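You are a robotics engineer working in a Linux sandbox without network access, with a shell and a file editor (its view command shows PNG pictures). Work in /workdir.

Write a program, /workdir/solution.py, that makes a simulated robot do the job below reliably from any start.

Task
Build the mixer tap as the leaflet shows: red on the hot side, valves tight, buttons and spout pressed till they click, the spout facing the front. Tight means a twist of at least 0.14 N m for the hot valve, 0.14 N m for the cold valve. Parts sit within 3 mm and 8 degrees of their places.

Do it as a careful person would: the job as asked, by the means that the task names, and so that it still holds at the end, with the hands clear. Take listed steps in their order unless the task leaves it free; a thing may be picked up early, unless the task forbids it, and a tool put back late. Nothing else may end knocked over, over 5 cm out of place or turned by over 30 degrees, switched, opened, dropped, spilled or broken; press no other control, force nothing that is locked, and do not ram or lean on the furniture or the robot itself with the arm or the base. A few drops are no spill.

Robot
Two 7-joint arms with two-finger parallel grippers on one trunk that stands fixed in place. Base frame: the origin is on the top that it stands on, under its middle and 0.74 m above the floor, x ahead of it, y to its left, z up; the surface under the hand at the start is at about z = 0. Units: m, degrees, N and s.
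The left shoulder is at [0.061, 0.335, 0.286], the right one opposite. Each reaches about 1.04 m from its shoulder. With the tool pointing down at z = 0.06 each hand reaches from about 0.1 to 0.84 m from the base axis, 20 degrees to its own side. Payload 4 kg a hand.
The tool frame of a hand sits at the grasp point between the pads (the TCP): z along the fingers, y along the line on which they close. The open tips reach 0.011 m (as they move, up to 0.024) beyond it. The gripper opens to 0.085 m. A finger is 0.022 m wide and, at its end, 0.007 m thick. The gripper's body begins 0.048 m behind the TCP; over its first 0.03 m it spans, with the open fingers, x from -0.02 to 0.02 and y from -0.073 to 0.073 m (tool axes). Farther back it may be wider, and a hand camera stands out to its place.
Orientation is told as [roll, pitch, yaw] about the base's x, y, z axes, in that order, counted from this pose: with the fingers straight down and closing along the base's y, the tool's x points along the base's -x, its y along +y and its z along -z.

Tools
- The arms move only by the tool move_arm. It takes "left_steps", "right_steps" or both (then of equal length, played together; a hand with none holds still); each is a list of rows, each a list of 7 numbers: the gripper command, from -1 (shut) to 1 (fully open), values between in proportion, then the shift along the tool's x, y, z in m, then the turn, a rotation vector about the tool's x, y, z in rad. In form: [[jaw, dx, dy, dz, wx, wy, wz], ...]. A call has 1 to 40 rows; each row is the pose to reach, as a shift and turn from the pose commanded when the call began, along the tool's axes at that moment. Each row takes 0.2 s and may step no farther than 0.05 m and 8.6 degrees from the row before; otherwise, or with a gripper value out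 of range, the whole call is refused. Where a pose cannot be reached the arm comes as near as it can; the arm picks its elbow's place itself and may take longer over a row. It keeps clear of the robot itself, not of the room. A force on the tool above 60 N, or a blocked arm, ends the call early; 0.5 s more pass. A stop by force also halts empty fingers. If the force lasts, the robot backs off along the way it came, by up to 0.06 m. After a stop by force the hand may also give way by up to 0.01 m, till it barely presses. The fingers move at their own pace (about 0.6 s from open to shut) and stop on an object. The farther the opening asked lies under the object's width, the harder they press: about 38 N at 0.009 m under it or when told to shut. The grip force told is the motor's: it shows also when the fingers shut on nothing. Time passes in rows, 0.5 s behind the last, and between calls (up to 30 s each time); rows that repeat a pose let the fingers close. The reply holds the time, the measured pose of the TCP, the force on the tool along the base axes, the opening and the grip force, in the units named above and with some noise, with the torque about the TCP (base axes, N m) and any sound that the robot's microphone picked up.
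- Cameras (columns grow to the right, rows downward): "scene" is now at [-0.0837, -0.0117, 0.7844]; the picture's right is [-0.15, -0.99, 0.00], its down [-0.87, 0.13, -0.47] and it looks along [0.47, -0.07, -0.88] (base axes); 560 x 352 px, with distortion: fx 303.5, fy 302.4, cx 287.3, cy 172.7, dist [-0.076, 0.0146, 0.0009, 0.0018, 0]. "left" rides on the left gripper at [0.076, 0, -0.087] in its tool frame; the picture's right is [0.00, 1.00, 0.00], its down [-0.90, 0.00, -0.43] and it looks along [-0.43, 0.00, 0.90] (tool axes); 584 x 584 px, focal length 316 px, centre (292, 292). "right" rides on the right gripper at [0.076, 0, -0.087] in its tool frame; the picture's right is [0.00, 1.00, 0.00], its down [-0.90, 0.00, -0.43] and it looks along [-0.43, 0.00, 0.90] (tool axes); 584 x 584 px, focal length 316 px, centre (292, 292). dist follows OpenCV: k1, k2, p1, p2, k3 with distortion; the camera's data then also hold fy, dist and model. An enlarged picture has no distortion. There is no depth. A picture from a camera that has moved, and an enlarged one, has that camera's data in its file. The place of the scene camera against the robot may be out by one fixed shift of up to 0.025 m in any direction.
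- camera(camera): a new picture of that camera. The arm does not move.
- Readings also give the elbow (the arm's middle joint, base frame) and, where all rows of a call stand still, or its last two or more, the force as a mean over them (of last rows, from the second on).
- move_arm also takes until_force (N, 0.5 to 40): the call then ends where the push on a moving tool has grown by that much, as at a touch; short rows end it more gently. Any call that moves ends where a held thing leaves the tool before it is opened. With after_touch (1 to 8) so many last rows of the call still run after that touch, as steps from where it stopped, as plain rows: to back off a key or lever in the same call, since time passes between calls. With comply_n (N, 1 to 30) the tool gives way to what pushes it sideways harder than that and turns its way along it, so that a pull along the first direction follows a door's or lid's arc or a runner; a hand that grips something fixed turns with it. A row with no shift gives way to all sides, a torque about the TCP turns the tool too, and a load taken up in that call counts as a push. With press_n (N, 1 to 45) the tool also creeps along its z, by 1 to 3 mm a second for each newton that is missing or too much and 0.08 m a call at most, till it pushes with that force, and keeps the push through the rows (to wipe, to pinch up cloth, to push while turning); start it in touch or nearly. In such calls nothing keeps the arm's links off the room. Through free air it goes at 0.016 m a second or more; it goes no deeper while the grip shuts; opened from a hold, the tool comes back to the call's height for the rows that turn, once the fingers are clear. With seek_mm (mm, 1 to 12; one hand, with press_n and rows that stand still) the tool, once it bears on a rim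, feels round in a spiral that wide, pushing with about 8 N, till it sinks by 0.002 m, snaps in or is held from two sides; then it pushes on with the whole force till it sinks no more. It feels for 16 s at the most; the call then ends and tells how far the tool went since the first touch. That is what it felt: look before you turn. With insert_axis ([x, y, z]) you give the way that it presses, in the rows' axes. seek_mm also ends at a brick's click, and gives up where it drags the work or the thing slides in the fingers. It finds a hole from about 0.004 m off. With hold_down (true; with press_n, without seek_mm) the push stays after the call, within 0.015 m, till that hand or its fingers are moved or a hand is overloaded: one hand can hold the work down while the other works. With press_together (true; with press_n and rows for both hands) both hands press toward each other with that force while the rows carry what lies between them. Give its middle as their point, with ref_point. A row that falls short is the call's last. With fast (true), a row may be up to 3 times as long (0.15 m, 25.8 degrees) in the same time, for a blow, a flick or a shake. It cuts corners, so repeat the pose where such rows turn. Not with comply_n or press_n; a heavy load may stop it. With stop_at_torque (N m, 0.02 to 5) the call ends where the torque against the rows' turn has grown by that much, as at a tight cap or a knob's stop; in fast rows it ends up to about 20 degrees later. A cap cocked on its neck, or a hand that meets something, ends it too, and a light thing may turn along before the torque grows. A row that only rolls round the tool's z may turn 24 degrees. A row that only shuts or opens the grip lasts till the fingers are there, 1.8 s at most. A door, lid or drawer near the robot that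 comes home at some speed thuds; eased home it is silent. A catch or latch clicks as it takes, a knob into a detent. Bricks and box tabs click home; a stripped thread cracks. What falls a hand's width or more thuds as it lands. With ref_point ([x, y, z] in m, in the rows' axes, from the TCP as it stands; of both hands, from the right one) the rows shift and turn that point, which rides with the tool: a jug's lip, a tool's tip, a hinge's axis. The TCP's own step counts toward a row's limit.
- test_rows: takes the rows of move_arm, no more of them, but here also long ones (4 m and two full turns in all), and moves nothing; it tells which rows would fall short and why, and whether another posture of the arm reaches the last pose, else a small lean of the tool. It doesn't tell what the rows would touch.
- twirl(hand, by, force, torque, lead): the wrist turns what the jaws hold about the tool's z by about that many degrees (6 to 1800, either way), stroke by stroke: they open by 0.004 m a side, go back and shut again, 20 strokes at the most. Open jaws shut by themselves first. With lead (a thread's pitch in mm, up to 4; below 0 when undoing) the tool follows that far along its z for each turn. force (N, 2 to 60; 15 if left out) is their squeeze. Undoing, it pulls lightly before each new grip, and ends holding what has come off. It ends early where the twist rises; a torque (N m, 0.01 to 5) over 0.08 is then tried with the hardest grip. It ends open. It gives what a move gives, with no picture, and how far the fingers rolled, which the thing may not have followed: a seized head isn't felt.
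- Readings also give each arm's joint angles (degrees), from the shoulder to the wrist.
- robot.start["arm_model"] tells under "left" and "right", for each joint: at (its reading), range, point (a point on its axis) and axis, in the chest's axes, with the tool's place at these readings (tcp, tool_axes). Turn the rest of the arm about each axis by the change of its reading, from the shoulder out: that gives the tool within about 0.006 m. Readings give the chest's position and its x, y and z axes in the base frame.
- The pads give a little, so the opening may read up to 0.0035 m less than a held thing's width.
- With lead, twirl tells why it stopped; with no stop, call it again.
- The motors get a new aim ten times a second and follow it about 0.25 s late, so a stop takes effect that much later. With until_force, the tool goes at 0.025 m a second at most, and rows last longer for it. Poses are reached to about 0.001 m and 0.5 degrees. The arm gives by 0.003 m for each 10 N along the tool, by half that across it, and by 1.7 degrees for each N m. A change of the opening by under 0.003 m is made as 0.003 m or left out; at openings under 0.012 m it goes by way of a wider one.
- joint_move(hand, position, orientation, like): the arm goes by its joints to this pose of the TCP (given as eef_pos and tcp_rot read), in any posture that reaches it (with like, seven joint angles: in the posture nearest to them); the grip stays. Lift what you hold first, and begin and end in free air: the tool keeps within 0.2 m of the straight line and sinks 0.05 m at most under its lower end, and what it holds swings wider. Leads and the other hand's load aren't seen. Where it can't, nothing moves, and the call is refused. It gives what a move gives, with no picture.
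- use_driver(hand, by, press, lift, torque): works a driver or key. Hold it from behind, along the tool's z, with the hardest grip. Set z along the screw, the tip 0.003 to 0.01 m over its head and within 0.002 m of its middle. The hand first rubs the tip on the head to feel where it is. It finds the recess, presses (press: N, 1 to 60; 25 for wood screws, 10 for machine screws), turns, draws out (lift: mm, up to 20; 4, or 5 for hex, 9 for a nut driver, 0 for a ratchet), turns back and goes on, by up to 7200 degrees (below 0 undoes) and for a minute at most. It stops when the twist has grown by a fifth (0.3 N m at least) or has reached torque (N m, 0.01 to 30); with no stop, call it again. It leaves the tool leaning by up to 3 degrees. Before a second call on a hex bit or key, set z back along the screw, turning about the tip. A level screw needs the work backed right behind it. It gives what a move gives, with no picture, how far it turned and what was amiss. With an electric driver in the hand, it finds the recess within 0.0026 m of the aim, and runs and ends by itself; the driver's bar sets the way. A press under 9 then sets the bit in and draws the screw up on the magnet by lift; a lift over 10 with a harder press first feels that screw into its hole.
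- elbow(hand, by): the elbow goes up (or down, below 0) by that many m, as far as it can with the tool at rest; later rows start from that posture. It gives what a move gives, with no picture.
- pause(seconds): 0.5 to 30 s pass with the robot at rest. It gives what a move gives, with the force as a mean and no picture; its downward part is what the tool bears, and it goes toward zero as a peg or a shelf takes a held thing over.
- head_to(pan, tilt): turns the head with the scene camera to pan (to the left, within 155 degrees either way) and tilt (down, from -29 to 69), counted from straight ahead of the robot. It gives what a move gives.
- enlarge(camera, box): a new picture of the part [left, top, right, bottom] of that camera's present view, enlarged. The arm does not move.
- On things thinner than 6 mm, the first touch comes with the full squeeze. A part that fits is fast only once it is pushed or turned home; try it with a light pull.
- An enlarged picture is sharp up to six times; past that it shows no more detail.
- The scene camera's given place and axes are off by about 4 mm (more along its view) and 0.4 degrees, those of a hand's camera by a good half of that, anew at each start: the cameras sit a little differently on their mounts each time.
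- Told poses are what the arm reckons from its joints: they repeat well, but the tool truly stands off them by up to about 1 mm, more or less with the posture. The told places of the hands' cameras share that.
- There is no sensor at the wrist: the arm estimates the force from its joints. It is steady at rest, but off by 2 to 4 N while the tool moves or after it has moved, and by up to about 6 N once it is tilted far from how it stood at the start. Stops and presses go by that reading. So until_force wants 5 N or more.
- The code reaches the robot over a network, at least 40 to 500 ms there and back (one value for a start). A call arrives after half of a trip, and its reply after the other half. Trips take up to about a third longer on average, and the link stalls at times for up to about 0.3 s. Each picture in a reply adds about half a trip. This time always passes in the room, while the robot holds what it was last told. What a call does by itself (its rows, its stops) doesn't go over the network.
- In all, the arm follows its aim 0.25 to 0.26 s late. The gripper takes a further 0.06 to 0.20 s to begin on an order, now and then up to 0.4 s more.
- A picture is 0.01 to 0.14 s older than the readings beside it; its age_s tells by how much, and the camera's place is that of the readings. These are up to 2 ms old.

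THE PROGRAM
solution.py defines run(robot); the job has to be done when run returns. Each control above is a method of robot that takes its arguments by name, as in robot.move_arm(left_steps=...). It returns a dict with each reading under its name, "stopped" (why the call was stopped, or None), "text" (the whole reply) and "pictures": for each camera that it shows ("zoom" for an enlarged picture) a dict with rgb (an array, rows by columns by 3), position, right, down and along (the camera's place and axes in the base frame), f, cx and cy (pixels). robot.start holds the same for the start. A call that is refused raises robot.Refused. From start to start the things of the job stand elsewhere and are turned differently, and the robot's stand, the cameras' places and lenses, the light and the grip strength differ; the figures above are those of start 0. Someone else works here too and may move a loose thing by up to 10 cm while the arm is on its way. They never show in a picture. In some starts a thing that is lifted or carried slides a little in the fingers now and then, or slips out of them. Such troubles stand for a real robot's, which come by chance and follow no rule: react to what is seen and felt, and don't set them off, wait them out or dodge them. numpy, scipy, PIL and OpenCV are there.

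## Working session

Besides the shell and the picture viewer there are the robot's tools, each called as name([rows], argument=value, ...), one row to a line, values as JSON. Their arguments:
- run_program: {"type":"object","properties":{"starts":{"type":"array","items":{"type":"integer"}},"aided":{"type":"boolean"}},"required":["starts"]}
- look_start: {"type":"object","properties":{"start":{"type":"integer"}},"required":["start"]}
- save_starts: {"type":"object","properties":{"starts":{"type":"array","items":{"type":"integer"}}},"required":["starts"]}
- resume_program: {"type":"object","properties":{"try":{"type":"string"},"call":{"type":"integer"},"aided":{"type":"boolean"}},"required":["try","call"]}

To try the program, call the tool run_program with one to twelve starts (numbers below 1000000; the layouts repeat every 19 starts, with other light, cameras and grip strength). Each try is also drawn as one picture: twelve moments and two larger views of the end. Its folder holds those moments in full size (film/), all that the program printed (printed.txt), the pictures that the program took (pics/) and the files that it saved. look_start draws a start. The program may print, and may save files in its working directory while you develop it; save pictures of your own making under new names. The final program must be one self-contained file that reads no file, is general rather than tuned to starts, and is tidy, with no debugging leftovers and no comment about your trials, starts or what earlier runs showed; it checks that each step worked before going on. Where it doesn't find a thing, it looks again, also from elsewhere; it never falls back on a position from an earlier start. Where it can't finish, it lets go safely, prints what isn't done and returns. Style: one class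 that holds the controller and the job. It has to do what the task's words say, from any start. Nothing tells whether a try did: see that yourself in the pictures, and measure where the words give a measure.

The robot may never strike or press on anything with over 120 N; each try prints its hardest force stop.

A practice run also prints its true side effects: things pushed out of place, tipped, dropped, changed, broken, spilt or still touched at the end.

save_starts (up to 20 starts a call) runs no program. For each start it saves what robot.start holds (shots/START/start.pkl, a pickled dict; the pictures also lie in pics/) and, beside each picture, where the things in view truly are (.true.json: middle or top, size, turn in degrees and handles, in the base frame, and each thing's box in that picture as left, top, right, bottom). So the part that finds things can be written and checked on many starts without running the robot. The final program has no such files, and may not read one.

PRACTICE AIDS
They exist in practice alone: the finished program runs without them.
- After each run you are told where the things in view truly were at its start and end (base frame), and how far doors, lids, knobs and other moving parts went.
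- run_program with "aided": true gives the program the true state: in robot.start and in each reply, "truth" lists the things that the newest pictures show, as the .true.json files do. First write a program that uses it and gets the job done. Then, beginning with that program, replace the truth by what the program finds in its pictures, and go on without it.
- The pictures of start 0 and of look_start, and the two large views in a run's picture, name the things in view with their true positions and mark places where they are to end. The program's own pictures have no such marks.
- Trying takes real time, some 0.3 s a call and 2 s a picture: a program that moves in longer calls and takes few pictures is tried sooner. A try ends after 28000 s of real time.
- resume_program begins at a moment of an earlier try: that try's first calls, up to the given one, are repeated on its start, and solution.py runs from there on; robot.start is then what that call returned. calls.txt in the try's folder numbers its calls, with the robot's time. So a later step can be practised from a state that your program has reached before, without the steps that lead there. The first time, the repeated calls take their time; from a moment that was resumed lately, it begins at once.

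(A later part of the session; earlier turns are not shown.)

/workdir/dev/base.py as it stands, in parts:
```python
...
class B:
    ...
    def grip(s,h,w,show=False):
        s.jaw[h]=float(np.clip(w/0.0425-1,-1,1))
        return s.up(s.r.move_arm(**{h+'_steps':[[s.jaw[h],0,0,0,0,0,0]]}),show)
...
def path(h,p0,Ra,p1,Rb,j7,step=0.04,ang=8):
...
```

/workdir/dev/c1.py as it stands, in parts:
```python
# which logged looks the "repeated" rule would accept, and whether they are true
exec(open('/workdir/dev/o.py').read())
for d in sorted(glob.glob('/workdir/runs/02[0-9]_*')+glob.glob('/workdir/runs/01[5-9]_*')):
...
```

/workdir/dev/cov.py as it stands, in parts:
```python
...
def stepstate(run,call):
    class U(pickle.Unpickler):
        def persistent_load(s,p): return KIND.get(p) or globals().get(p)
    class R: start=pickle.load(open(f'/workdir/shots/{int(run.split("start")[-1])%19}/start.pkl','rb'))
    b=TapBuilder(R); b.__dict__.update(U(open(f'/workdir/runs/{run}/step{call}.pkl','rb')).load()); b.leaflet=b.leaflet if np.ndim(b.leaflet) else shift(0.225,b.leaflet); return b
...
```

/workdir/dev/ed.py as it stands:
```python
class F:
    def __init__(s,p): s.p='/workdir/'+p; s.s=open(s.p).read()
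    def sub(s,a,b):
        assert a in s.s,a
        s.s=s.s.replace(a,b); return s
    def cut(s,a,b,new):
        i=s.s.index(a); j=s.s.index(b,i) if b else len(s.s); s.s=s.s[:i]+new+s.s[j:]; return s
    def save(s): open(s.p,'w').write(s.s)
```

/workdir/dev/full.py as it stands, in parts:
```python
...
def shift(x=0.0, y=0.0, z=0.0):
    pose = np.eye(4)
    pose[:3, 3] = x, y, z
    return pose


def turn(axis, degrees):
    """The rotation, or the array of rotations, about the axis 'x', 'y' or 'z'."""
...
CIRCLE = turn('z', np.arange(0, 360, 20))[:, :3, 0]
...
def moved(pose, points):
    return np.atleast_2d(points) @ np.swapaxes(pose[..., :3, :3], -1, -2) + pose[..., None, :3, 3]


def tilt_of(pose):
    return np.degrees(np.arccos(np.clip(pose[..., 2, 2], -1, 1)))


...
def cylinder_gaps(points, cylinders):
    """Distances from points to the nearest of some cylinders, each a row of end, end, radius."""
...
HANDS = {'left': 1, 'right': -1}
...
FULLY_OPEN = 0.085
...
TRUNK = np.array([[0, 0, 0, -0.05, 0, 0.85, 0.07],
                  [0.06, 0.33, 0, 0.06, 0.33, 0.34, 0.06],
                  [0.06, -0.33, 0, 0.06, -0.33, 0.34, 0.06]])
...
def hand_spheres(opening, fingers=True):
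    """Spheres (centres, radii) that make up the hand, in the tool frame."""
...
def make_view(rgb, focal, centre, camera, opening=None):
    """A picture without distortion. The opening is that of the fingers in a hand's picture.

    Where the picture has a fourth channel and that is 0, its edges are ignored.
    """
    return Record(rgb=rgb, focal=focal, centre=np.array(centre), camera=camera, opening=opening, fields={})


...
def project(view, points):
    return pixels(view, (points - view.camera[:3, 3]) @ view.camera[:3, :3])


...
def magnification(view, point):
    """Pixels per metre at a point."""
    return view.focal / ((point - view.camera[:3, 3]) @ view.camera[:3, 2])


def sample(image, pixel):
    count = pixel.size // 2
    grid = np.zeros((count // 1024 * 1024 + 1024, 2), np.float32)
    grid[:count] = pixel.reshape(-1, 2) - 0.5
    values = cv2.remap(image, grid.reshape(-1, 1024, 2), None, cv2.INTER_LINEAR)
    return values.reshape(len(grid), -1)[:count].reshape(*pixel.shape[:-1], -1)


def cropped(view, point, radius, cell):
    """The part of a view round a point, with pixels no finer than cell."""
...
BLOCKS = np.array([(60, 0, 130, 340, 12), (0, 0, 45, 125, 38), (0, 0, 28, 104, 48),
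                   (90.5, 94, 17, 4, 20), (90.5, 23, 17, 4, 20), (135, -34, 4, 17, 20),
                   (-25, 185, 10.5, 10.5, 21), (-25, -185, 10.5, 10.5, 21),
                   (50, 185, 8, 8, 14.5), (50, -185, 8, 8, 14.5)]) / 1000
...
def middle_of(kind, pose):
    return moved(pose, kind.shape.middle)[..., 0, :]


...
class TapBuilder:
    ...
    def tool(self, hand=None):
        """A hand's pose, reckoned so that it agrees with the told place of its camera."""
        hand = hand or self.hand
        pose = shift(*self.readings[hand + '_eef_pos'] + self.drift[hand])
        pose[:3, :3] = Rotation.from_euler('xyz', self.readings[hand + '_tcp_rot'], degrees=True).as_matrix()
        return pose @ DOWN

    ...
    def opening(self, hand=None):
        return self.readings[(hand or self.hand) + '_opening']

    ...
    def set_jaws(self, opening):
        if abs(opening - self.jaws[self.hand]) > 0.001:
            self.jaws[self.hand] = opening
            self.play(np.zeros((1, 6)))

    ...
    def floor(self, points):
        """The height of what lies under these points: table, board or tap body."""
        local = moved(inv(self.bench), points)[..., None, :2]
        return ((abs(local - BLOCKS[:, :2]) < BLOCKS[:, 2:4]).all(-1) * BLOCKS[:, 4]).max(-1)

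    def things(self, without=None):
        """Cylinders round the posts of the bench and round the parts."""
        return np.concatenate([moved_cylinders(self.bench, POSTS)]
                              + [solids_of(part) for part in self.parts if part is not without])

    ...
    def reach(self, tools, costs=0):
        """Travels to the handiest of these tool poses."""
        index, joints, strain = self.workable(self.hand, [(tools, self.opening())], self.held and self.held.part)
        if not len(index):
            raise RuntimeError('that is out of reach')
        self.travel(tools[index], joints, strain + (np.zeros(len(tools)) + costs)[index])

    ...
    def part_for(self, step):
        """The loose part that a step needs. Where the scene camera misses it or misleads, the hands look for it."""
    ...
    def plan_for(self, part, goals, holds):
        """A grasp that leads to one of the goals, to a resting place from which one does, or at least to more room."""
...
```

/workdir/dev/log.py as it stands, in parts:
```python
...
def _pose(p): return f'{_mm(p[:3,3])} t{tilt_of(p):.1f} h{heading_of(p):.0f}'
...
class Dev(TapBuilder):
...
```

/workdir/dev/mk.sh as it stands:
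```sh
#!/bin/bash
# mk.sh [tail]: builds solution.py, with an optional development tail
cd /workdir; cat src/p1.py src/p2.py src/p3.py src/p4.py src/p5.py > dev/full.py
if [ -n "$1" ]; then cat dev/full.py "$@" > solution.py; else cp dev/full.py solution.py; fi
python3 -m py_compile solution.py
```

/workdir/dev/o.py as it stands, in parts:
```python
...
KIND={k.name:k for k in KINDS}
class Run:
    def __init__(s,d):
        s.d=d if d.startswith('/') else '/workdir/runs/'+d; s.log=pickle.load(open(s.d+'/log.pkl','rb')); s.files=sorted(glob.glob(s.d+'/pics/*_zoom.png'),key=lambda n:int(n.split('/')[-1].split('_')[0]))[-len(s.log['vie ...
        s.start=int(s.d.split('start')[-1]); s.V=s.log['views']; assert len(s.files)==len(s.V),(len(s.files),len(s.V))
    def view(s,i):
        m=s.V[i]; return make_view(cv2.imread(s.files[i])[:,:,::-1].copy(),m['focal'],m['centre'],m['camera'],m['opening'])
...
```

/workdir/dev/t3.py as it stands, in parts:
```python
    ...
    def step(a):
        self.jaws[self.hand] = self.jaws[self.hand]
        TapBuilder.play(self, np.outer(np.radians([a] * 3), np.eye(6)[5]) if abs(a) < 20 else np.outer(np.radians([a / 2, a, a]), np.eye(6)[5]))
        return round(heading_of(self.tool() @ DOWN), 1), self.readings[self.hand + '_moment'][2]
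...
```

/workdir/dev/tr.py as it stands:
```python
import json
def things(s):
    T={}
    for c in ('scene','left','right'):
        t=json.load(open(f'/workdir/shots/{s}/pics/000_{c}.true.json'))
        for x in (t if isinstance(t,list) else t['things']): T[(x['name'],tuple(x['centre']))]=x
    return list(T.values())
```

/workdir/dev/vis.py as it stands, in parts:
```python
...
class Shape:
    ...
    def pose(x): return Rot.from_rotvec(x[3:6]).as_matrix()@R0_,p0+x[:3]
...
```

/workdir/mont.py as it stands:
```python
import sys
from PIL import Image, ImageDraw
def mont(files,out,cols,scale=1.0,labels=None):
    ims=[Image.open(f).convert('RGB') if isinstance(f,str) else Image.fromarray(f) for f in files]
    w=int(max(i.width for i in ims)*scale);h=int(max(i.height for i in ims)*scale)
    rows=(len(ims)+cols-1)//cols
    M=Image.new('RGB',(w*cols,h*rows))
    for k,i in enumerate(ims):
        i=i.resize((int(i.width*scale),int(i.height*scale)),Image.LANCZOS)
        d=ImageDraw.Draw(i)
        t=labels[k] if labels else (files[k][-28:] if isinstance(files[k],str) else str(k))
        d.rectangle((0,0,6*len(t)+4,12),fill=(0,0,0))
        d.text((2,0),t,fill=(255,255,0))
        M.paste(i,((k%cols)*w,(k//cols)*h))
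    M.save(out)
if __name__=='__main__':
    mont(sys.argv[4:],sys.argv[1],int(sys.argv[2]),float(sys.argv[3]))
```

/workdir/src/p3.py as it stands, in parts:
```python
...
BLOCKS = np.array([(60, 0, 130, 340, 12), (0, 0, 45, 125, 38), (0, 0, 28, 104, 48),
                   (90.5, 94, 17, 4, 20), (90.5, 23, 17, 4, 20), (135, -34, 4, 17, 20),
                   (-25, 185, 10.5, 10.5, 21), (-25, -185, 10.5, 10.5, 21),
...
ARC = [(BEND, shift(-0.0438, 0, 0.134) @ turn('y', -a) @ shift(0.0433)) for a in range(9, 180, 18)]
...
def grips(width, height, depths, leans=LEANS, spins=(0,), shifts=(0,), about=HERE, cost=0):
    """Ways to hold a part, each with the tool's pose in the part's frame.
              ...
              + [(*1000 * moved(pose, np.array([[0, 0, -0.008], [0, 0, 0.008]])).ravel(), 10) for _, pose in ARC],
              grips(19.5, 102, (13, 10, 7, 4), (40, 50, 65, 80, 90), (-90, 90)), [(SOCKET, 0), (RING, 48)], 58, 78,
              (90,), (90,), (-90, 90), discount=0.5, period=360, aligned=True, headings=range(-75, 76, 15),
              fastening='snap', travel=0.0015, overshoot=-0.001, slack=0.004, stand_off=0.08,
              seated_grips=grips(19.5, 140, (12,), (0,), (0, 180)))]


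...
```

```bash
cd /workdir && cat > dev/cov2.py <<'EOF'
# coverage of grasp plans for a spout that has fallen anywhere round the finished tap
import sys; A=sys.argv[1:]
src=open('/workdir/dev/cov.py').read().split("if __name__")[0]; exec(src)
def spout_states():
    S=[]
    for d in sorted(glob.glob('/workdir/runs/026_start*')):
        n=d.split('/')[-1]
        for f in sorted(glob.glob(d+'/step*.pkl'),key=lambda f:int(f.split('step')[-1][:-4])):
            c=int(f.split('step')[-1][:-4]); b=stepstate(n,c); st=[x for x in b.steps if not x.done][0]
            if st.kind.name=='spout' and not st.part: S.append((n,c)); break
    return S
def top(b,p,pts):
    T=b.things(p); z=b.floor(pts)
    for c in T:
        a,e=c[:2],c[3:5]; d=e-a; t=np.clip((pts[...,:2]-a)@d/(d@d+1e-12),0,1)
        inside=norm(pts[...,:2]-a-t[...,None]*d,axis=-1)<c[6]
        z=np.where(inside,np.maximum(z,max(c[2],c[5])+(c[6] if d@d>1e-6 else 0)),z)
    return z
def spouts(n,seed):
    rng=np.random.default_rng(seed); S=spout_states(); k=KIND['spout']
    dense=np.concatenate([k.shape.rims[:,:3],k.shape.hull]+[moved(shift(z=z),0.0094*CIRCLE) for z in np.arange(.03,.134,.006)])
    com=np.array([-0.027,0,0.108])
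    while n:
        b=stepstate(*S[rng.integers(len(S))]); st=[x for x in b.steps if not x.done][0]; b.lost_track=False; st.tries=1
        for h in HANDS: b.readings[h+'_joint angles']=b.rest_joints[h]
        p=b.part_for(st); at=moved(b.bench,np.array([rng.uniform(-0.12,0.16),rng.normal(0,0.11),0.1]))[0]
        base=turn('z',rng.uniform(0,360))@turn('y',90)@turn('z',rng.choice(k.spins))@shift(*-com)
        P=np.array([shift(*at)@turn('x',a)@turn('y',c)@base for a in range(-40,41,4) for c in range(-40,41,4)])
        H=moved(P,dense); up=(top(b,p,H)-H[...,2]).max(1); i=up.argmin()
        if i//21 in (0,20) or i%21 in (0,20) or up[i]>-0.03: continue
        p.pose=shift(z=up[i])@P[i]; p.views={'left':[]}
        if cylinder_gaps(moved(p.pose,k.shape.hull),TRUNK).min()<0: continue
        n-=1; yield b,st,p,np.degrees(np.arccos(abs(p.pose[2,1])))
if __name__=='__main__':
    C=collections.Counter(); T=[]
    for b,st,p,t in spouts(int(A[0]),int(A[1])):
        t0=time.time(); plan=b.plan_for(p,st.goals,p.kind.grips); T.append(time.time()-t0)
        r='none' if not plan else 'direct' if plan.goals is st.goals else 'via' if len(plan.goals)<64 else 'via-all'
        C[r]+=1
        if r!='direct': print('   ',r,'slope %.0f'%t,(1000*moved(inv(b.bench),middle_of(p.kind,p.pose))[0]).round(),'%.1fs'%T[-1], plan and (plan.hand,len(plan.goals),(1000*plan.grip.tool[:3,3]).round()),flush=True)
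    print(sorted(C.items()),'time mean %.1f max %.1f'%(np.mean(T),max(T)))
EOF
export OPENBLAS_NUM_THREADS=1; (timeout 560 python3 dev/cov2.py 25 1 > /tmp/c1.txt 2>&1 &  timeout 560 python3 dev/cov2.py 25 2 > /tmp/c2.txt 2>&1; wait); cat /tmp/c1.txt /tmp/c2.txt
```

```text
    none slope 23 [  2. -79.  51.] 0.6s None
    none slope 24 [100. -31.  41.] 0.3s None
    none slope 37 [-97.  57.  37.] 0.5s None
    none slope 29 [73. 16. 47.] 0.6s None
    via slope 42 [-57. -32.  62.] 18.4s ('right', 22, array([  0.,  14., 104.]))
    none slope 20 [ 83. -34.  41.] 0.5s None
    none slope 25 [ -59. -124.   38.] 1.2s None
[('direct', 18), ('none', 6), ('via', 1)] time mean 1.2 max 18.4
    none slope 18 [-100.   95.   36.] 0.4s None
    none slope 23 [49. -8. 57.] 0.6s None
    via slope 4 [-96. 291.  20.] 24.5s ('right', 24, array([  0.,  14., 104.]))
[('direct', 22), ('none', 2), ('via', 1)] time mean 1.5 max 24.5
```

```bash
cd /workdir/dev && cat > e1.py <<'EOF'
from ed import F
f=F('src/p3.py')
f.sub('''              seated_grips=grips(19.5, 140, (12,), (0,), (0, 180)))]
''','''              seated_grips=grips(19.5, 140, (12,), (0,), (0, 180)),
              rough_grips=[grip for width, about in ((19.5, shift(z=0.065)), (20.5, ARC[2][1]), (20.5, ARC[7][1]))
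                           for grip in grips(width, 0, (7, 4), (65, 90), (-90, 90), about=about)])]
''')
f.save()
EOF
python3 e1.py; cd ..; export OPENBLAS_NUM_THREADS=1; (timeout 570 python3 dev/cov2.py 25 1 > /tmp/c1.txt 2>&1 &  timeout 570 python3 dev/cov2.py 25 2 > /tmp/c2.txt 2>&1; wait); cat /tmp/c1.txt /tmp/c2.txt
```

```text
    via slope 23 [  2. -79.  51.] 17.4s ('right', 7, array([ -0., -20.,  65.]))
    via slope 24 [100. -31.  41.] 15.2s ('right', 13, array([-79.,  15., 160.]))
    via slope 37 [-97.  57.  37.] 17.3s ('right', 13, array([-79.,  15., 160.]))
    via slope 29 [73. 16. 47.] 17.2s ('right', 12, array([ -0., -15.,  72.]))
    via slope 42 [-57. -32.  62.] 16.7s ('right', 22, array([  0.,  14., 104.]))
    via slope 20 [ 83. -34.  41.] 12.3s ('left', 13, array([-18.,  15., 170.]))
    via slope 25 [ -59. -124.   38.] 15.4s ('left', 6, array([-79.,  15., 160.]))
[('direct', 18), ('via', 7)] time mean 4.7 max 17.4
    via slope 18 [-100.   95.   36.] 11.7s ('right', 13, array([-79., -15., 160.]))
    via slope 23 [49. -8. 57.] 25.3s ('right', 6, array([-80., -18., 159.]))
    via slope 4 [-96. 291.  20.] 24.6s ('right', 24, array([-18.,  15., 170.]))
[('direct', 22), ('via', 3)] time mean 2.9 max 25.3
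```

```bash
cd /workdir && dev/mk.sh dev/log.py && grep -n "== spout" runs/026_start1007/log.txt runs/026_start205/log.txt runs/026_start202/log.txt; ls runs/026_start1007 | grep step | tr '\n' ' '
```

```text
runs/026_start1007/log.txt:258:[ 834.7 c390 cpu64] == spout
runs/026_start205/log.txt:276:[ 760.6 c377 cpu55] == spout
runs/026_start202/log.txt:234:[ 715.7 c327 cpu34] == spout
runs/026_start202/log.txt:244:[ 749.4 c344 cpu36] == spout
step128.pkl step141.pkl step186.pkl step213.pkl step238.pkl step248.pkl step284.pkl step317.pkl step343.pkl step368.pkl step37.pkl step390.pkl step454.pkl step459.pkl step73.pkl step96.pkl 
```

run_program(starts=[3002], aided=true)

```text
start 3002: the program ran to its end; ended at 1009 s after 469 calls; force stops 0; side effects: none; picture: runs/028_start3002/film.png
truly, at the start (base frame, m): fibre washer middle [0.24, 0.175, 0.023], turned -90.0 degrees; valve cover middle [0.336, 0.346, 0.031], turned -148.0 degrees; cross handle middle [0.454, 0.337, 0.016], turned -164.0 degrees; fibre washer middle [0.24, -0.195, 0.023], turned -90.0 degrees; valve cover middle [0.222, -0.347, 0.036], turned 136.0 degrees; cross handle middle [0.309, -0.346, 0.021], turned -36.0 degrees; spout ring middle [0.434, -0.128, 0.019], turned -75.0 degrees; hot valve middle [0.315, 0.175, 0.046], turned -90.0 degrees; hot button middle [0.405, 0.219, 0.018], turned 5.0 degrees; cold valve middle [0.315, -0.195, 0.046], turned -90.0 degrees; cold button middle [0.405, -0.27, 0.018], turned -90.0 degrees; spout middle [0.4, 0.037, 0.03], turned 20.0 degrees; tap leaflet middle [0.6, -0.028, 0.133], turned -90.0 degrees; tap parts board middle [0.325, -0.01, 0.014], turned -90.0 degrees; tap body middle [0.265, -0.01, 0.045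], turned -90.0 degrees
truly, at the end (base frame, m): fibre washer middle [0.265, 0.065, 0.068], turned -120.0 degrees; valve cover middle [0.265, 0.065, 0.072], turned 36.0 degrees; cross handle middle [0.265, 0.065, 0.104], turned 180.0 degrees; fibre washer middle [0.264, -0.087, 0.068], turned -75.0 degrees; valve cover middle [0.266, -0.087, 0.072], turned -179.0 degrees; cross handle middle [0.265, -0.087, 0.104], turned -1.0 degrees; spout ring middle [0.265, -0.009, 0.055], turned -69.0 degrees; hot valve middle [0.265, 0.066, 0.088], turned -149.0 degrees; hot button middle [0.265, 0.066, 0.12], turned -39.0 degrees; cold valve middle [0.265, -0.086, 0.088], turned -22.0 degrees; cold button middle [0.265, -0.086, 0.12], turned -15.0 degrees; spout middle [0.222, -0.011, 0.151], turned -89.0 degrees
spout: the fingers did not close on it
spout: the fingers met something
The tap is built.
[1008.5 c468 cpu63] end
```

```bash
cd /workdir && grep -n -A42 "== spout" runs/028_start3002/log.txt | head -48 | cut -c1-170; ls runs/028_start3002 | grep -v step; for f in runs/02[4-8]*/log.txt; do grep -h -B3 "spout: the fingers met" $f | grep TOUCH | sed "s|^|$f|"; done
```

```text
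247:[ 782.0 c346 cpu43] == spout
248-      look#98x1 spout seen 0.63 [357.7 131.7  27.2] t87.9 h175 | err [ 1.4  1.4 -3.7] true tilt 90 yaw 19.0
249-      look#99x1 spout seen 0.72 [358.9 132.1  25. ] t89.4 h-180 | err [ 2.   1.5 -4.1] true tilt 90 yaw 19.0
250-      look#100x1 spout seen 0.71 [358.4 131.6  25.4] t89.6 h-179 | err [ 1.5  1.1 -3.6] true tilt 90 yaw 19.0
251-      look#100x2 spout seen 0.69 [358.2 132.   27.4] t89.6 h-180 | err [ 1.5  1.5 -2.1] true tilt 90 yaw 19.0
252-        feel  [ 0.3  0.2 -0.8] 0.3
253-        feel  [ 0.1 -0.1  0.4] 0.4
254-        feel  [0.5 0.5 1.2] 0.4
255-spout: the fingers did not close on it
256-[ 822.9 c363 cpu47] dump 7 grasp < grasp < take < fetch < install < install < attempt
257:[ 826.2 c365 cpu47] == spout
258-      look#101x1 spout seen 0.63 [357.7 131.6  27.7] t87.9 h175 | err [ 1.3  1.3 -3.3] true tilt 90 yaw 19.0
259-      look#102x1 spout seen 0.75 [358.8 132.4  24.5] t89.2 h-180 | err [ 1.8  1.8 -4. ] true tilt 90 yaw 19.0
260-      look#103x1 spout seen 0.69 [358.7 131.7  25.5] t89.7 h-179 | err [ 1.8  1.1 -3.5] true tilt 90 yaw 19.0
261-      look#103x2 spout seen 0.69 [358.3 132.4  27.2] t89.8 h-179 | err [ 1.5  1.8 -2. ] true tilt 90 yaw 19.0
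262-        feel  [ 0.4 -0.   0.5] 0.2
263-        feel  [-0.5 -0.5  0.4] 0.2
264-        feel TOUCH [ 0.4 -0.3  5.4] 0.2
265-spout: the fingers met something
266-[ 858.9 c379 cpu51] dump 7 grasp < grasp < take < fetch < install < install < attempt
267:[ 862.5 c381 cpu51] == spout
268-[ 866.4 c395 cpu54] search
269-      look#117x1 spout seen 0.52 [358.6 129.3  34.2] t86.2 h176 | err [ 3.4 -0.4  6.7] true tilt 90 yaw 19.0
270-      look#118x1 spout seen 0.55 [362.1 130.8  37.8] t90.5 h170 | err [ 4.9  0.5 -0.7] true tilt 90 yaw 19.0
271-      look#119x1 spout seen 0.67 [358.  132.1  27. ] t89.6 h179 | err [ 1.3  1.6 -3.5] true tilt 90 yaw 19.0
272-      look#119x2 spout seen 0.66 [357.9 131.8  29.5] t90.0 h179 | err [ 1.2  1.4 -1.2] true tilt 90 yaw 19.0
273-      look#120x1 spout seen 0.57 [357.  132.5  26. ] t89.0 h-179 | err [ 1.6  2.6 -2.2] true tilt 90 yaw 19.0
274-      look#120x3 spout seen 0.52 [358.  132.1  28.4] t89.5 h180 | err [ 1.2  1.6 -1.1] true tilt 90 yaw 19.0
275-        feel  [ 0.1  0.6 -0.2] 0.4
276-        feel  [-0.5 -0.5  0.3] 0.3
277-        feel  [0.8 0.4 0.4] 0.2
278-[ 913.4 c412 cpu59] grasped spout right lean 40 cost 60.0 opening 0.0196 tool [359.2  22.1  36.7] t49.6 h90
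279-        feel  [-1.  -0.1 -0.8] 0.2
280-      hold#123 moved 4.0 seen [[0.2, 0.35], [0.03, 0.17], [0.15, 0.19], [0.08, 0.14], [0.12, 0.21]] d [-1.8 -1.2 -1.4] tilt 1.3 spin 2.0 | err [1.  1.5 1.3] true tilt
281-[ 916.7 c417 cpu60] REFUSED joint_move it found no way there; nothing moved
282-      hold#126 moved 2.8 seen [[0.25, 0.48], [0.23, 0.49], [0.26, 0.49], [0.25, 0.49], [0.23, 0.49]] d [-0.4 -0.   1.2] tilt 0.9 spin -1.8 | err [ 0.7 -0.3 -1.8] true
283-      place#127 [0.07] [0. 0.]
284-      gap 82.1 [  7.2 -25.7] [-0.4, -0.4, -2.9]
285-        feel  [ 0.4 -0.1  0.1] 0.2
286-      hold#130 moved 2.4 seen [[0.25, 0.42], [0.25, 0.42], [-0.02, 0.3], [0.09, 0.26], [0.26, 0.42]] d [-0.7  0.5  1.5] tilt 0.8 spin 0.1 | err [ 0.8  0.3 -3.2] true 
287-        feel  [-0.7 -0.1 -0.4] 0.2
288-        feel  [ 0.6  0.1 -0.2] 0.2
289-        feel  [0.6 0.2 0.4] 0.6
290-      gap 1.4 [ 1.4 -0.4] [1.5, 2.5, -2.4]
291-      look#131c spout seen 0.64 [265.6  -9.6  58. ] t2.5 h13 | err [ 0.9  0.6 -1.1] true tilt 3 yaw -77.0
292-      look#132c spout seen 0.53 [265.4  -9.9  57.9] t1.8 h13 | err [ 2.1  0.9 -0.4] true tilt 3 yaw -77.0
293-        feel  [ 0.   0.5 -0.9] 0.3
294-        feel  [ 0.4 -0.2  0.6] 0.3
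calls.txt
film
film.png
lenses.pkl
log.pkl
log.txt
pics
printed.txt
solution.py
state363.pkl
state379.pkl
runs/025_start198/log.txt        feel TOUCH [  0.4 -32.3  27.8] 0.5
runs/026_start202/log.txt        feel TOUCH [0.1 0.  4.6] 0.2
runs/028_start3002/log.txt        feel TOUCH [ 0.4 -0.3  5.4] 0.2
```

```bash
cd /workdir && cat > dev/b1.py <<'EOF'
exec(open('/workdir/dev/o.py').read())
ims=[]
for run,i in (('028_start3002',98),('028_start3002',99),('028_start3002',100),('028_start3002',117),('026_start202',92),('026_start202',94)):
    R=Run(run); v=R.view(i); m=R.V[i]; B=m['bench']
    c=cropped(v,moved(B,np.array([.09,.04,.02]))[0],0.05,0.00005); s=520/c.rgb.shape[1]
    im=cv2.resize(c.rgb,None,fx=s,fy=s,interpolation=cv2.INTER_CUBIC)
    for x,y,dx,dy,t in BLOCKS[3:6]:
        P=project(c,moved(B,np.array([(x+dx*a,y+dy*b,t) for a,b in ((-1,-1),(1,-1),(1,1),(-1,1))])))*s
        cv2.polylines(im,[(P*16).astype(np.int32)],True,(0,255,0),1,cv2.LINE_AA,4)
    cv2.putText(im,f'{run} {i}',(5,20),0,0.6,(255,0,0),2); ims.append(cv2.resize(im,(440,440)))
save(np.vstack([np.hstack(ims[:3]),np.hstack(ims[3:])]),'a')
EOF
python3 dev/b1.py; sed -n 355,380p runs/028_start3002/calls.txt | tr '\n' ';'
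```

```text
355 801.5 s enlarge;356 805.4 s move_arm;357 809.7 s joint_move;358 810.0 s enlarge;359 815.8 s move_arm;360 817.4 s move_arm;361 818.7 s move_arm;362 821.5 s move_arm;363 822.9 s move_arm;364 824.1 s move_arm;365 826.2 s move_arm;366 830.3 s joint_move;367 833.3 s joint_move;368 834.5 s pause;369 834.7 s enlarge;370 839.5 s joint_move;371 842.2 s joint_move;372 843.5 s pause;373 843.7 s enlarge;374 846.2 s move_arm;375 850.0 s joint_move;376 850.2 s enlarge;377 855.9 s move_arm;378 857.4 s move_arm;379 858.9 s move_arm;380 860.4 s move_arm;
```

View /workdir/v/a.png

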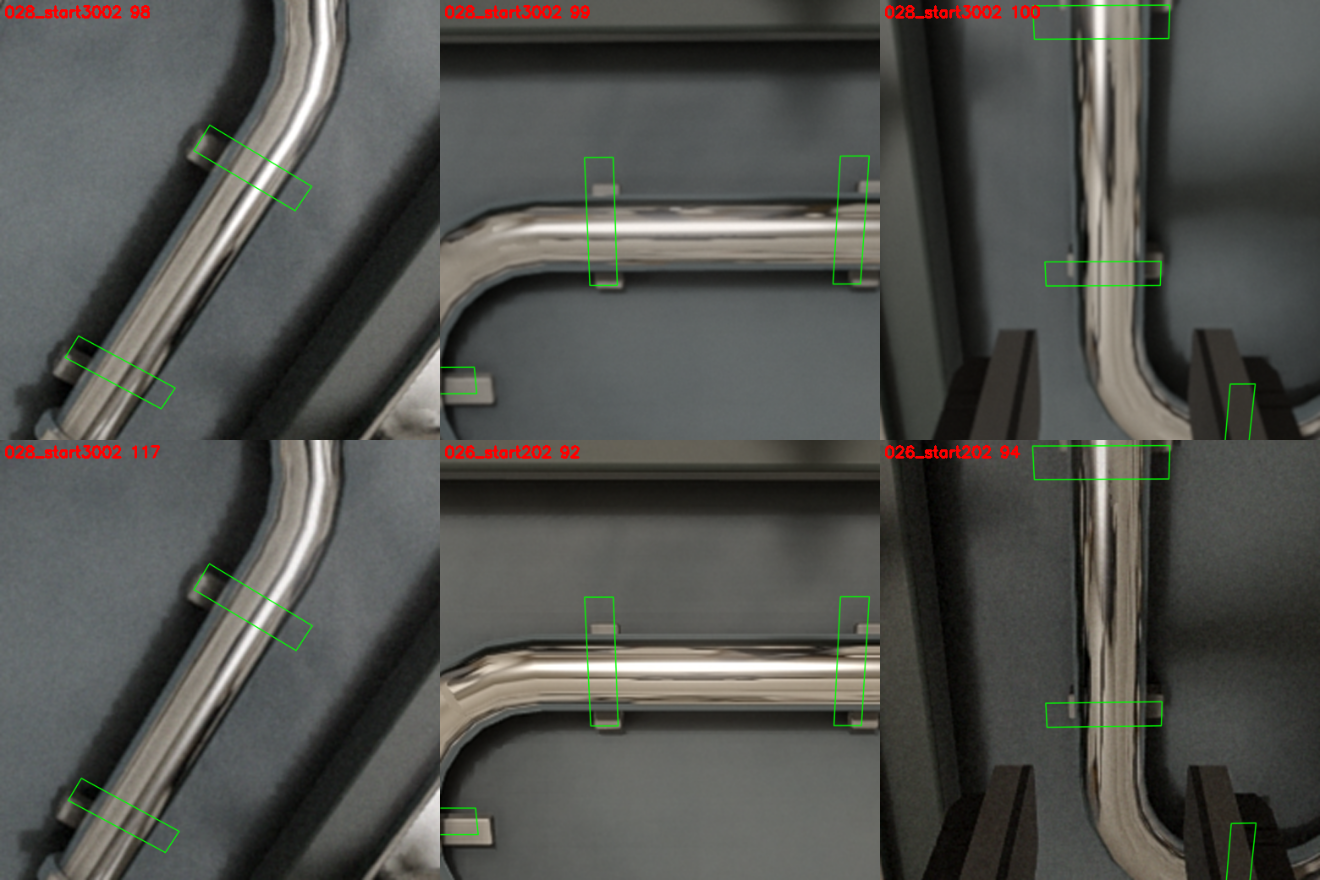

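```bash
cd /workdir && cat > dev/b2.py <<'EOF'
exec(open('/workdir/dev/o.py').read())
Z=float(sys.argv[1])/1000
C=[]
for d in sorted(glob.glob('/workdir/runs/02[4-8]_*')+glob.glob('/workdir/runs/018_start0')):
    if not os.path.exists(d+'/log.pkl'): continue
    try: R=Run(d)
    except AssertionError: continue
    for i,m in enumerate(R.V):
        if m['name']=='scene' or not m['truth'] or m['bench'] is None: continue
        T=[t for t in m['truth'] if t['name']=='spout']
        if not T or norm(np.array(T[0]['centre'])-moved(m['bench'],np.array([.135,.047,.03]))[0])<0.09: continue
        v=make_view(None,m['focal'],m['centre'],m['camera']); P=project(v,moved(m['bench'],np.array([(.09,.094,.02),(.09,.023,.02),(.135,-.034,.02)])))
        if ((P>10)&(P<574)).all(): C.append((magnification(v,moved(m['bench'],np.array([.09,.03,.02]))[0]),d,i))
C.sort(reverse=True); print(len(C)); ims=[]
for s,d,i in C[:30:5]:
    R=Run(d); v=R.view(i); B=R.V[i]['bench']; cell=0.00025
    g=np.moveaxis(np.mgrid[0.165:0.065:-cell,0.115:-0.055:-cell,Z:Z+0.001][...,0],0,-1)
    im=sample(v.rgb,project(v,moved(B,g.reshape(-1,3)).reshape(g.shape))).astype(np.uint8).copy()
    for x,y,dx,dy,t in BLOCKS[3:6]:
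        P=np.array([((0.115-y-dy*b)/cell,(0.165-x-dx*a)/cell) for a,b in ((-1,-1),(1,-1),(1,1),(-1,1))])
        cv2.polylines(im,[(P*16).astype(np.int32)],True,(0,255,0),1,cv2.LINE_AA,4)
    cv2.putText(im,f'{d[-14:]} {i} cam {(1000*moved(inv(B),v.camera[:3,3])[0]).round()}',(5,20),0,0.6,(255,0,0),2); ims.append(im)
while len(ims)<6: ims.append(0*ims[0])
save(np.vstack([np.hstack(ims[k:k+2]) for k in (0,2,4)]),'a')
EOF
python3 dev/b2.py 20
```

```text
133
```

View /workdir/v/a.png

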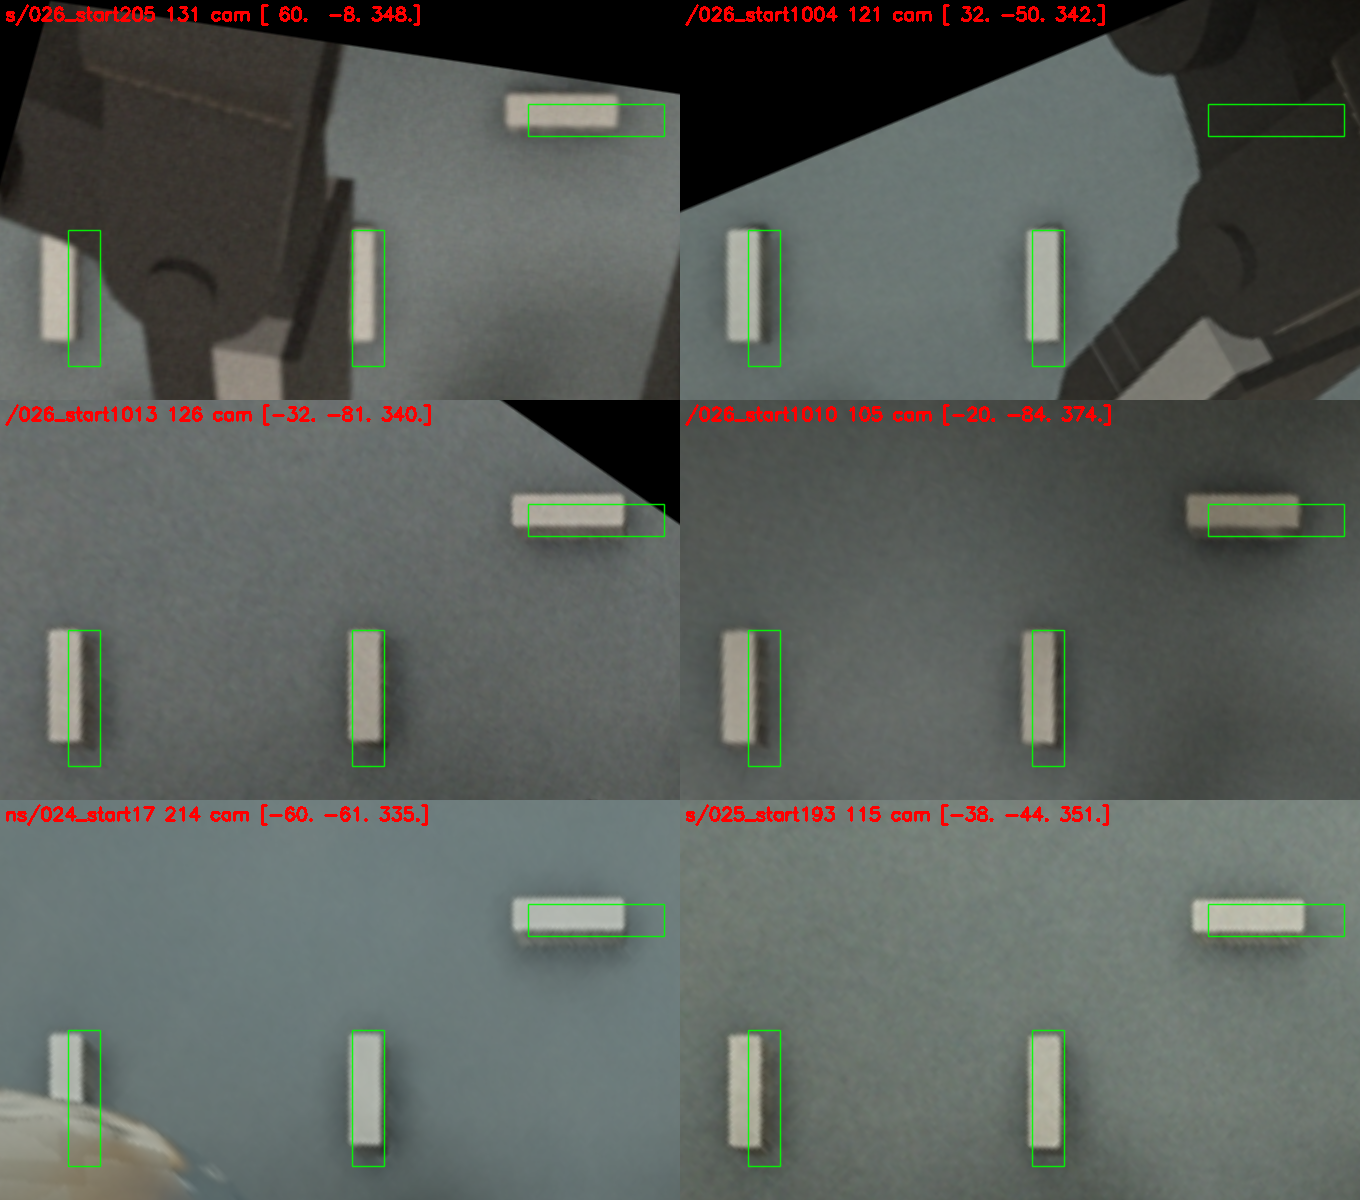

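```bash
cd /workdir && for f in runs/02[56]*/log.txt; do echo "$(grep -m1 'calibrated left' $f | sed 's/.*left//; s/mount.*//') $(grep -m1 'grasped spout' $f | sed 's/.*spout//')"; done | sort -k7,9
```

```text
 [314.1  89.7  -0. ] t0.0 h0   left lean 40 cost 110.0 opening 0.0195 tool [406.2 117.5  38.3] t50.0 h91
 [315.2  89.6  -0. ] t0.0 h0   left lean 40 cost 110.0 opening 0.0196 tool [407.8 117.3  38. ] t49.3 h91
 [314.6  40.   -0. ] t0.0 h0   left lean 50 cost 100.0 opening 0.0196 tool [406.8  70.9  39.6] t40.1 h91
 [314.8  39.5   0. ] t0.0 h-0   left lean 50 cost 125.0 opening 0.0196 tool [407.2  69.3  40.1] t40.2 h90
 [316.1  40.3  -0. ] t0.0 h-0   left lean 50 cost 100.0 opening 0.0195 tool [409.   70.8  38.2] t39.9 h90
 [316.8  40.6  -0. ] t0.0 h0   left lean 50 cost 150.0 opening 0.0195 tool [409.   68.6  41.9] t40.0 h91
 [263.6  -9.8  -0. ] t0.0 h-0   right lean 40 cost 85.0 opening 0.0196 tool [357.5  19.7  37.6] t49.2 h91
 [264.4  -9.5   0. ] t0.0 h-0   right lean 40 cost 60.0 opening 0.0196 tool [358.2  22.9  36.6] t49.6 h91
 [265.2 -11.2  -0. ] t0.0 h0   right lean 40 cost 60.0 opening 0.0195 tool [356.8  21.2  36.7] t49.9 h90
 [263.7 -10.4  -0. ] t0.0 h-0   right lean 80 cost 120.0 opening 0.0192 tool [357.4  28.   39.7] t10.0 h-90
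 [266.5 -10.2  -0. ] t0.0 h0   right lean 80 cost 120.0 opening 0.0192 tool [358.6  27.6  40.1] t9.9 h-90
 [263.9  -9.6  -0. ] t0.0 h0   right lean 90 cost 135.0 opening 0.0192 tool [355.1  31.2  37.6] t1.7 h-90
 [265.5 -59.2   0. ] t0.0 h-0   right lean 90 cost 135.0 opening 0.0192 tool [357.7 -19.6  39.2] t1.3 h-90
 [264.8  -9.3  -0.1] t0.0 h-0   right lean 40 cost 60.0 opening 0.0194 tool [357.5  20.8  35.8] t49.8 h90
 [314.   89.6  -0.2] t0.0 h0   left lean 40 cost 85.0 opening 0.0195 tool [406.1 119.1  37.9] t49.8 h90
 [316.3  89.8  -0.2] t0.0 h0   left lean 40 cost 110.0 opening 0.0195 tool [409.2 117.   37.7] t49.7 h91
 [316.7  90.6  -0.1] t0.0 h0   left lean 40 cost 110.0 opening 0.0196 tool [408.4 116.8  38.9] t50.0 h91
 [314.2  40.7   0.1] t0.0 h0   left lean 50 cost 125.0 opening 0.0196 tool [406.2  69.8  40.7] t40.2 h91
 [314.7  40.9  -0.1] t0.0 h0   left lean 50 cost 100.0 opening 0.0195 tool [406.9  72.   38.7] t40.1 h91
 [314.9  90.9   0.1] t0.0 h0   left lean 50 cost 100.0 opening 0.0196 tool [407.7 121.8  39. ] t40.8 h91
 [315.8  41.   -0.1] t0.0 h0   left lean 50 cost 100.0 opening 0.0196 tool [408.1  71.9  39.4] t40.0 h91
 [316.3  39.4  -0.1] t0.0 h-0   left lean 50 cost 125.0 opening 0.0197 tool [408.2  68.9  40.5] t40.1 h90
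 [264.5  -9.1  -0.1] t0.0 h0   right lean 80 cost 120.0 opening 0.0192 tool [357.6  28.6  39.9] t10.1 h-90
 [314.1 -59.7   0.2] t0.0 h-0   right lean 80 cost 120.0 opening 0.0192 tool [406.7 -20.9  39. ] t10.6 h-90
```

```bash
cd /workdir && cat > dev/b3.py <<'EOF'
import sys; A=sys.argv[1:]
exec(open('/workdir/dev/cov.py').read().split("if __name__")[0])
for d in sorted(glob.glob('/workdir/runs/02[56]_start*'))[int(A[0])::2]:
    n=d.split('/')[-1]; R=Run(n)
    for f in sorted(glob.glob(d+'/step*.pkl'),key=lambda f:int(f.split('step')[-1][:-4])):
        c=int(f.split('step')[-1][:-4]); b=stepstate(n,c); st=[x for x in b.steps if not x.done][0]
        if st.kind.name=='spout' and not st.part: break
    h=[e[1] for e in R.log['events'] if e[0]=='hold' and e[2]=='spout'][0]
    m=[m for m in R.V[:h] if m.get('found',[0])[0]=='spout'][-1]
    b.lost_track=False; p=b.part_for(st); p.pose=m['found'][1]; p.views={'left':[]}; b.bench=m['bench']
    for hd in HANDS: b.readings[hd+'_joint angles']=b.rest_joints[hd]
    plan=b.plan_for(p,st.goals,p.kind.grips); g=plan.grasps[0]
    ce,ra=hand_spheres(plan.opening); x,y,z=moved(inv(b.bench),moved(g,ce)).T
    gap=min((np.maximum(np.maximum(abs(x-.0935)-.014,abs(y-.0245)-.004),z-.02)-ra))
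    print(n,'foot',(1000*moved(inv(b.bench),p.pose[:3,3])[0]).round(1),plan.goals is st.goals,plan.hand,'lean',round(180-tilt_of(plan.grip.tool)),'grip cost',plan.grip.cost,'cost %.0f'%plan.cost,'gap to block %.1f'%(1000*gap),flush=True)
EOF
export OPENBLAS_NUM_THREADS=1; python3 dev/b3.py 0 > /tmp/o0 & python3 dev/b3.py 1 > /tmp/o1; wait; cat /tmp/o0 /tmp/o1 | sort > /tmp/before
cd dev; cat > e1.py <<'EOF'
from ed import F
f=F('src/p3.py')
f.sub('''(90.5, 94, 17, 4, 20), (90.5, 23, 17, 4, 20), (135, -34, 4, 17, 20),''','''(93.5, 99.5, 15, 5.5, 20), (93.5, 24.5, 15, 5.5, 20), (137, -25.5, 5.5, 15, 20),''')
f.sub('''grips(19.5, 102, (13''','''grips(19.5, 100, (13''')
f.save()
EOF
python3 e1.py; cd ..; python3 dev/b3.py 0 > /tmp/o0 & python3 dev/b3.py 1 > /tmp/o1; wait; cat /tmp/o0 /tmp/o1 | sort | sed 's/.*\] //' | paste -d'|' /tmp/before -
```

```text
025_start190 foot [ 92.3 141.9  26.8] True right lean 80 grip cost 120.0 cost 231 gap to block 1.6|True right lean 80 grip cost 120.0 cost 231 gap to block 2.6
025_start191 foot [ 91.6 142.2  28.3] True right lean 40 grip cost 60.0 cost 200 gap to block 3.6|True right lean 40 grip cost 60.0 cost 201 gap to block 3.6
025_start192 foot [ 92.1 141.6  27.6] True left lean 40 grip cost 85.0 cost 164 gap to block 1.3|True left lean 50 grip cost 100.0 cost 188 gap to block 2.7
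025_start193 foot [ 91.4 142.   26.8] True left lean 40 grip cost 110.0 cost 189 gap to block 0.8|True left lean 40 grip cost 110.0 cost 189 gap to block 1.6
025_start194 foot [ 92.2 142.2  29. ] True right lean 40 grip cost 60.0 cost 206 gap to block 3.6|True right lean 40 grip cost 60.0 cost 206 gap to block 3.6
025_start195 foot [ 91.7 141.2  28.9] True left lean 50 grip cost 100.0 cost 189 gap to block 1.6|True left lean 50 grip cost 100.0 cost 189 gap to block 2.3
025_start196 foot [ 91.1 142.2  28.7] True left lean 50 grip cost 100.0 cost 188 gap to block 1.5|True left lean 50 grip cost 100.0 cost 188 gap to block 3.3
025_start197 foot [ 91.  141.9  27.3] True left lean 40 grip cost 85.0 cost 164 gap to block 1.8|True left lean 40 grip cost 85.0 cost 164 gap to block 3.6
025_start198 foot [ 91.3 141.8  28.9] True left lean 40 grip cost 85.0 cost 165 gap to block 1.8|True left lean 40 grip cost 85.0 cost 165 gap to block 3.6
025_start199 foot [ 92.  142.8  28.6] True right lean 80 grip cost 120.0 cost 221 gap to block 1.6|True right lean 80 grip cost 120.0 cost 221 gap to block 3.6
025_start200 foot [ 92.8 141.7  28.1] True right lean 65 grip cost 97.5 cost 219 gap to block 1.4|True right lean 65 grip cost 97.5 cost 219 gap to block 3.4
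025_start201 foot [ 91.9 142.1  28.5] True left lean 50 grip cost 100.0 cost 188 gap to block 1.3|True left lean 50 grip cost 100.0 cost 188 gap to block 3.2
026_start1001 foot [ 92.2 142.   28.7] True left lean 50 grip cost 100.0 cost 188 gap to block 1.2|True left lean 50 grip cost 100.0 cost 188 gap to block 3.2
026_start1004 foot [ 92.4 142.2  28.3] True right lean 80 grip cost 120.0 cost 220 gap to block 1.8|True right lean 80 grip cost 120.0 cost 219 gap to block 3.0
026_start1007 foot [ 92.9 141.7  24. ] True right lean 80 grip cost 145.0 cost 256 gap to block 1.2|True right lean 80 grip cost 145.0 cost 256 gap to block 2.0
026_start1010 foot [ 91.8 143.1  26.2] True left lean 40 grip cost 110.0 cost 189 gap to block 0.8|True left lean 40 grip cost 110.0 cost 189 gap to block 2.5
026_start1013 foot [ 92.7 141.4  28.1] True left lean 50 grip cost 100.0 cost 188 gap to block 0.4|True left lean 50 grip cost 100.0 cost 188 gap to block 2.4
026_start202 foot [ 92.4 142.5  27. ] True right lean 80 grip cost 120.0 cost 222 gap to block 1.3|True right lean 80 grip cost 120.0 cost 222 gap to block 3.3
026_start203 foot [ 92.6 142.5  27.7] True left lean 50 grip cost 100.0 cost 188 gap to block 1.6|True left lean 50 grip cost 100.0 cost 188 gap to block 3.6
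026_start204 foot [ 91.7 143.6  25.6] True left lean 50 grip cost 125.0 cost 213 gap to block 1.6|True left lean 50 grip cost 125.0 cost 213 gap to block 2.8
026_start205 foot [ 91.5 143.6  26.3] True left lean 40 grip cost 110.0 cost 189 gap to block 1.2|True left lean 40 grip cost 110.0 cost 189 gap to block 3.0
026_start206 foot [ 93.1 141.7  29.5] True right lean 40 grip cost 60.0 cost 199 gap to block 3.7|True right lean 40 grip cost 60.0 cost 200 gap to block 3.8
026_start207 foot [ 93.1 142.4  26.8] True left lean 50 grip cost 125.0 cost 214 gap to block 1.4|True left lean 50 grip cost 125.0 cost 214 gap to block 1.6
026_start208 foot [ 92.4 141.6  28.7] True right lean 40 grip cost 60.0 cost 200 gap to block 3.6|True right lean 40 grip cost 60.0 cost 200 gap to block 3.6
```

```bash
cd /workdir && cat > dev/t_rough.py <<'EOF'

# ---- practice only: forces the spout's rough grips, then drops it near the body
_plan_grasp, _set_down, _insert = Dev.plan_grasp, Dev.set_down, Dev.insert
def plan_grasp(self, part, pose, goals, holds, *a):
    if FORCED and part.kind.name == 'spout' and not part.step and pose is part.pose:
        if len(holds) == len(part.kind.grips): return None
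        n = len(part.kind.rough_grips) // 3; holds = part.kind.rough_grips[n * FORCED[0]:][:n]
    return _plan_grasp(self, part, pose, goals, holds, *a)
def set_down(self):
    _set_down(self)
    if FORCED: print('FORCED', FORCED.pop(0), 'done')
def insert(self, step):
    if not DROPS or step.kind.name != 'spout': return _insert(self, step)
    x, y, yaw = DROPS.pop(0); part = self.held.part; now = self.tool() @ self.held.in_hand; mid = middle_of(part.kind, now)
    lying = self.bench @ shift(x, y, 0.155) @ turn('z', yaw) @ turn('y', 90) @ turn('z', np.array([-90, 90])) @ shift(*-part.kind.shape.middle)
    tools = np.concatenate([shift(z=z) @ lying @ inv(self.held.in_hand) for z in (0, 0.02)])
    self.reach(tools, np.array([0, 0, 100, 100]))
    part.pose = self.tool() @ self.held.in_hand; print('DROP', _pose(inv(self.bench) @ part.pose))
    self.slipped, self.held, self.lost_track = part, None, True
    self.set_jaws(min(self.opening() + 0.02, FULLY_OPEN))
    raise RuntimeError('it was dropped on purpose')
Dev.plan_grasp, Dev.set_down, Dev.insert = plan_grasp, set_down, insert
EOF
echo "RESUME=('026_start1007',390); FORCED=[1,2,0]; DROPS=[(0.085,0.05,-90),(0.09,0.0,-80)]" > dev/t_set.py; dev/mk.sh dev/log.py dev/t_set.py dev/t_rough.py; sed -n 388,392p runs/026_start1007/calls.txt
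```

```text
388 833.0 s move_arm
389 834.7 s move_arm
390 834.9 s enlarge
391 836.6 s joint_move
392 840.2 s joint_move
```

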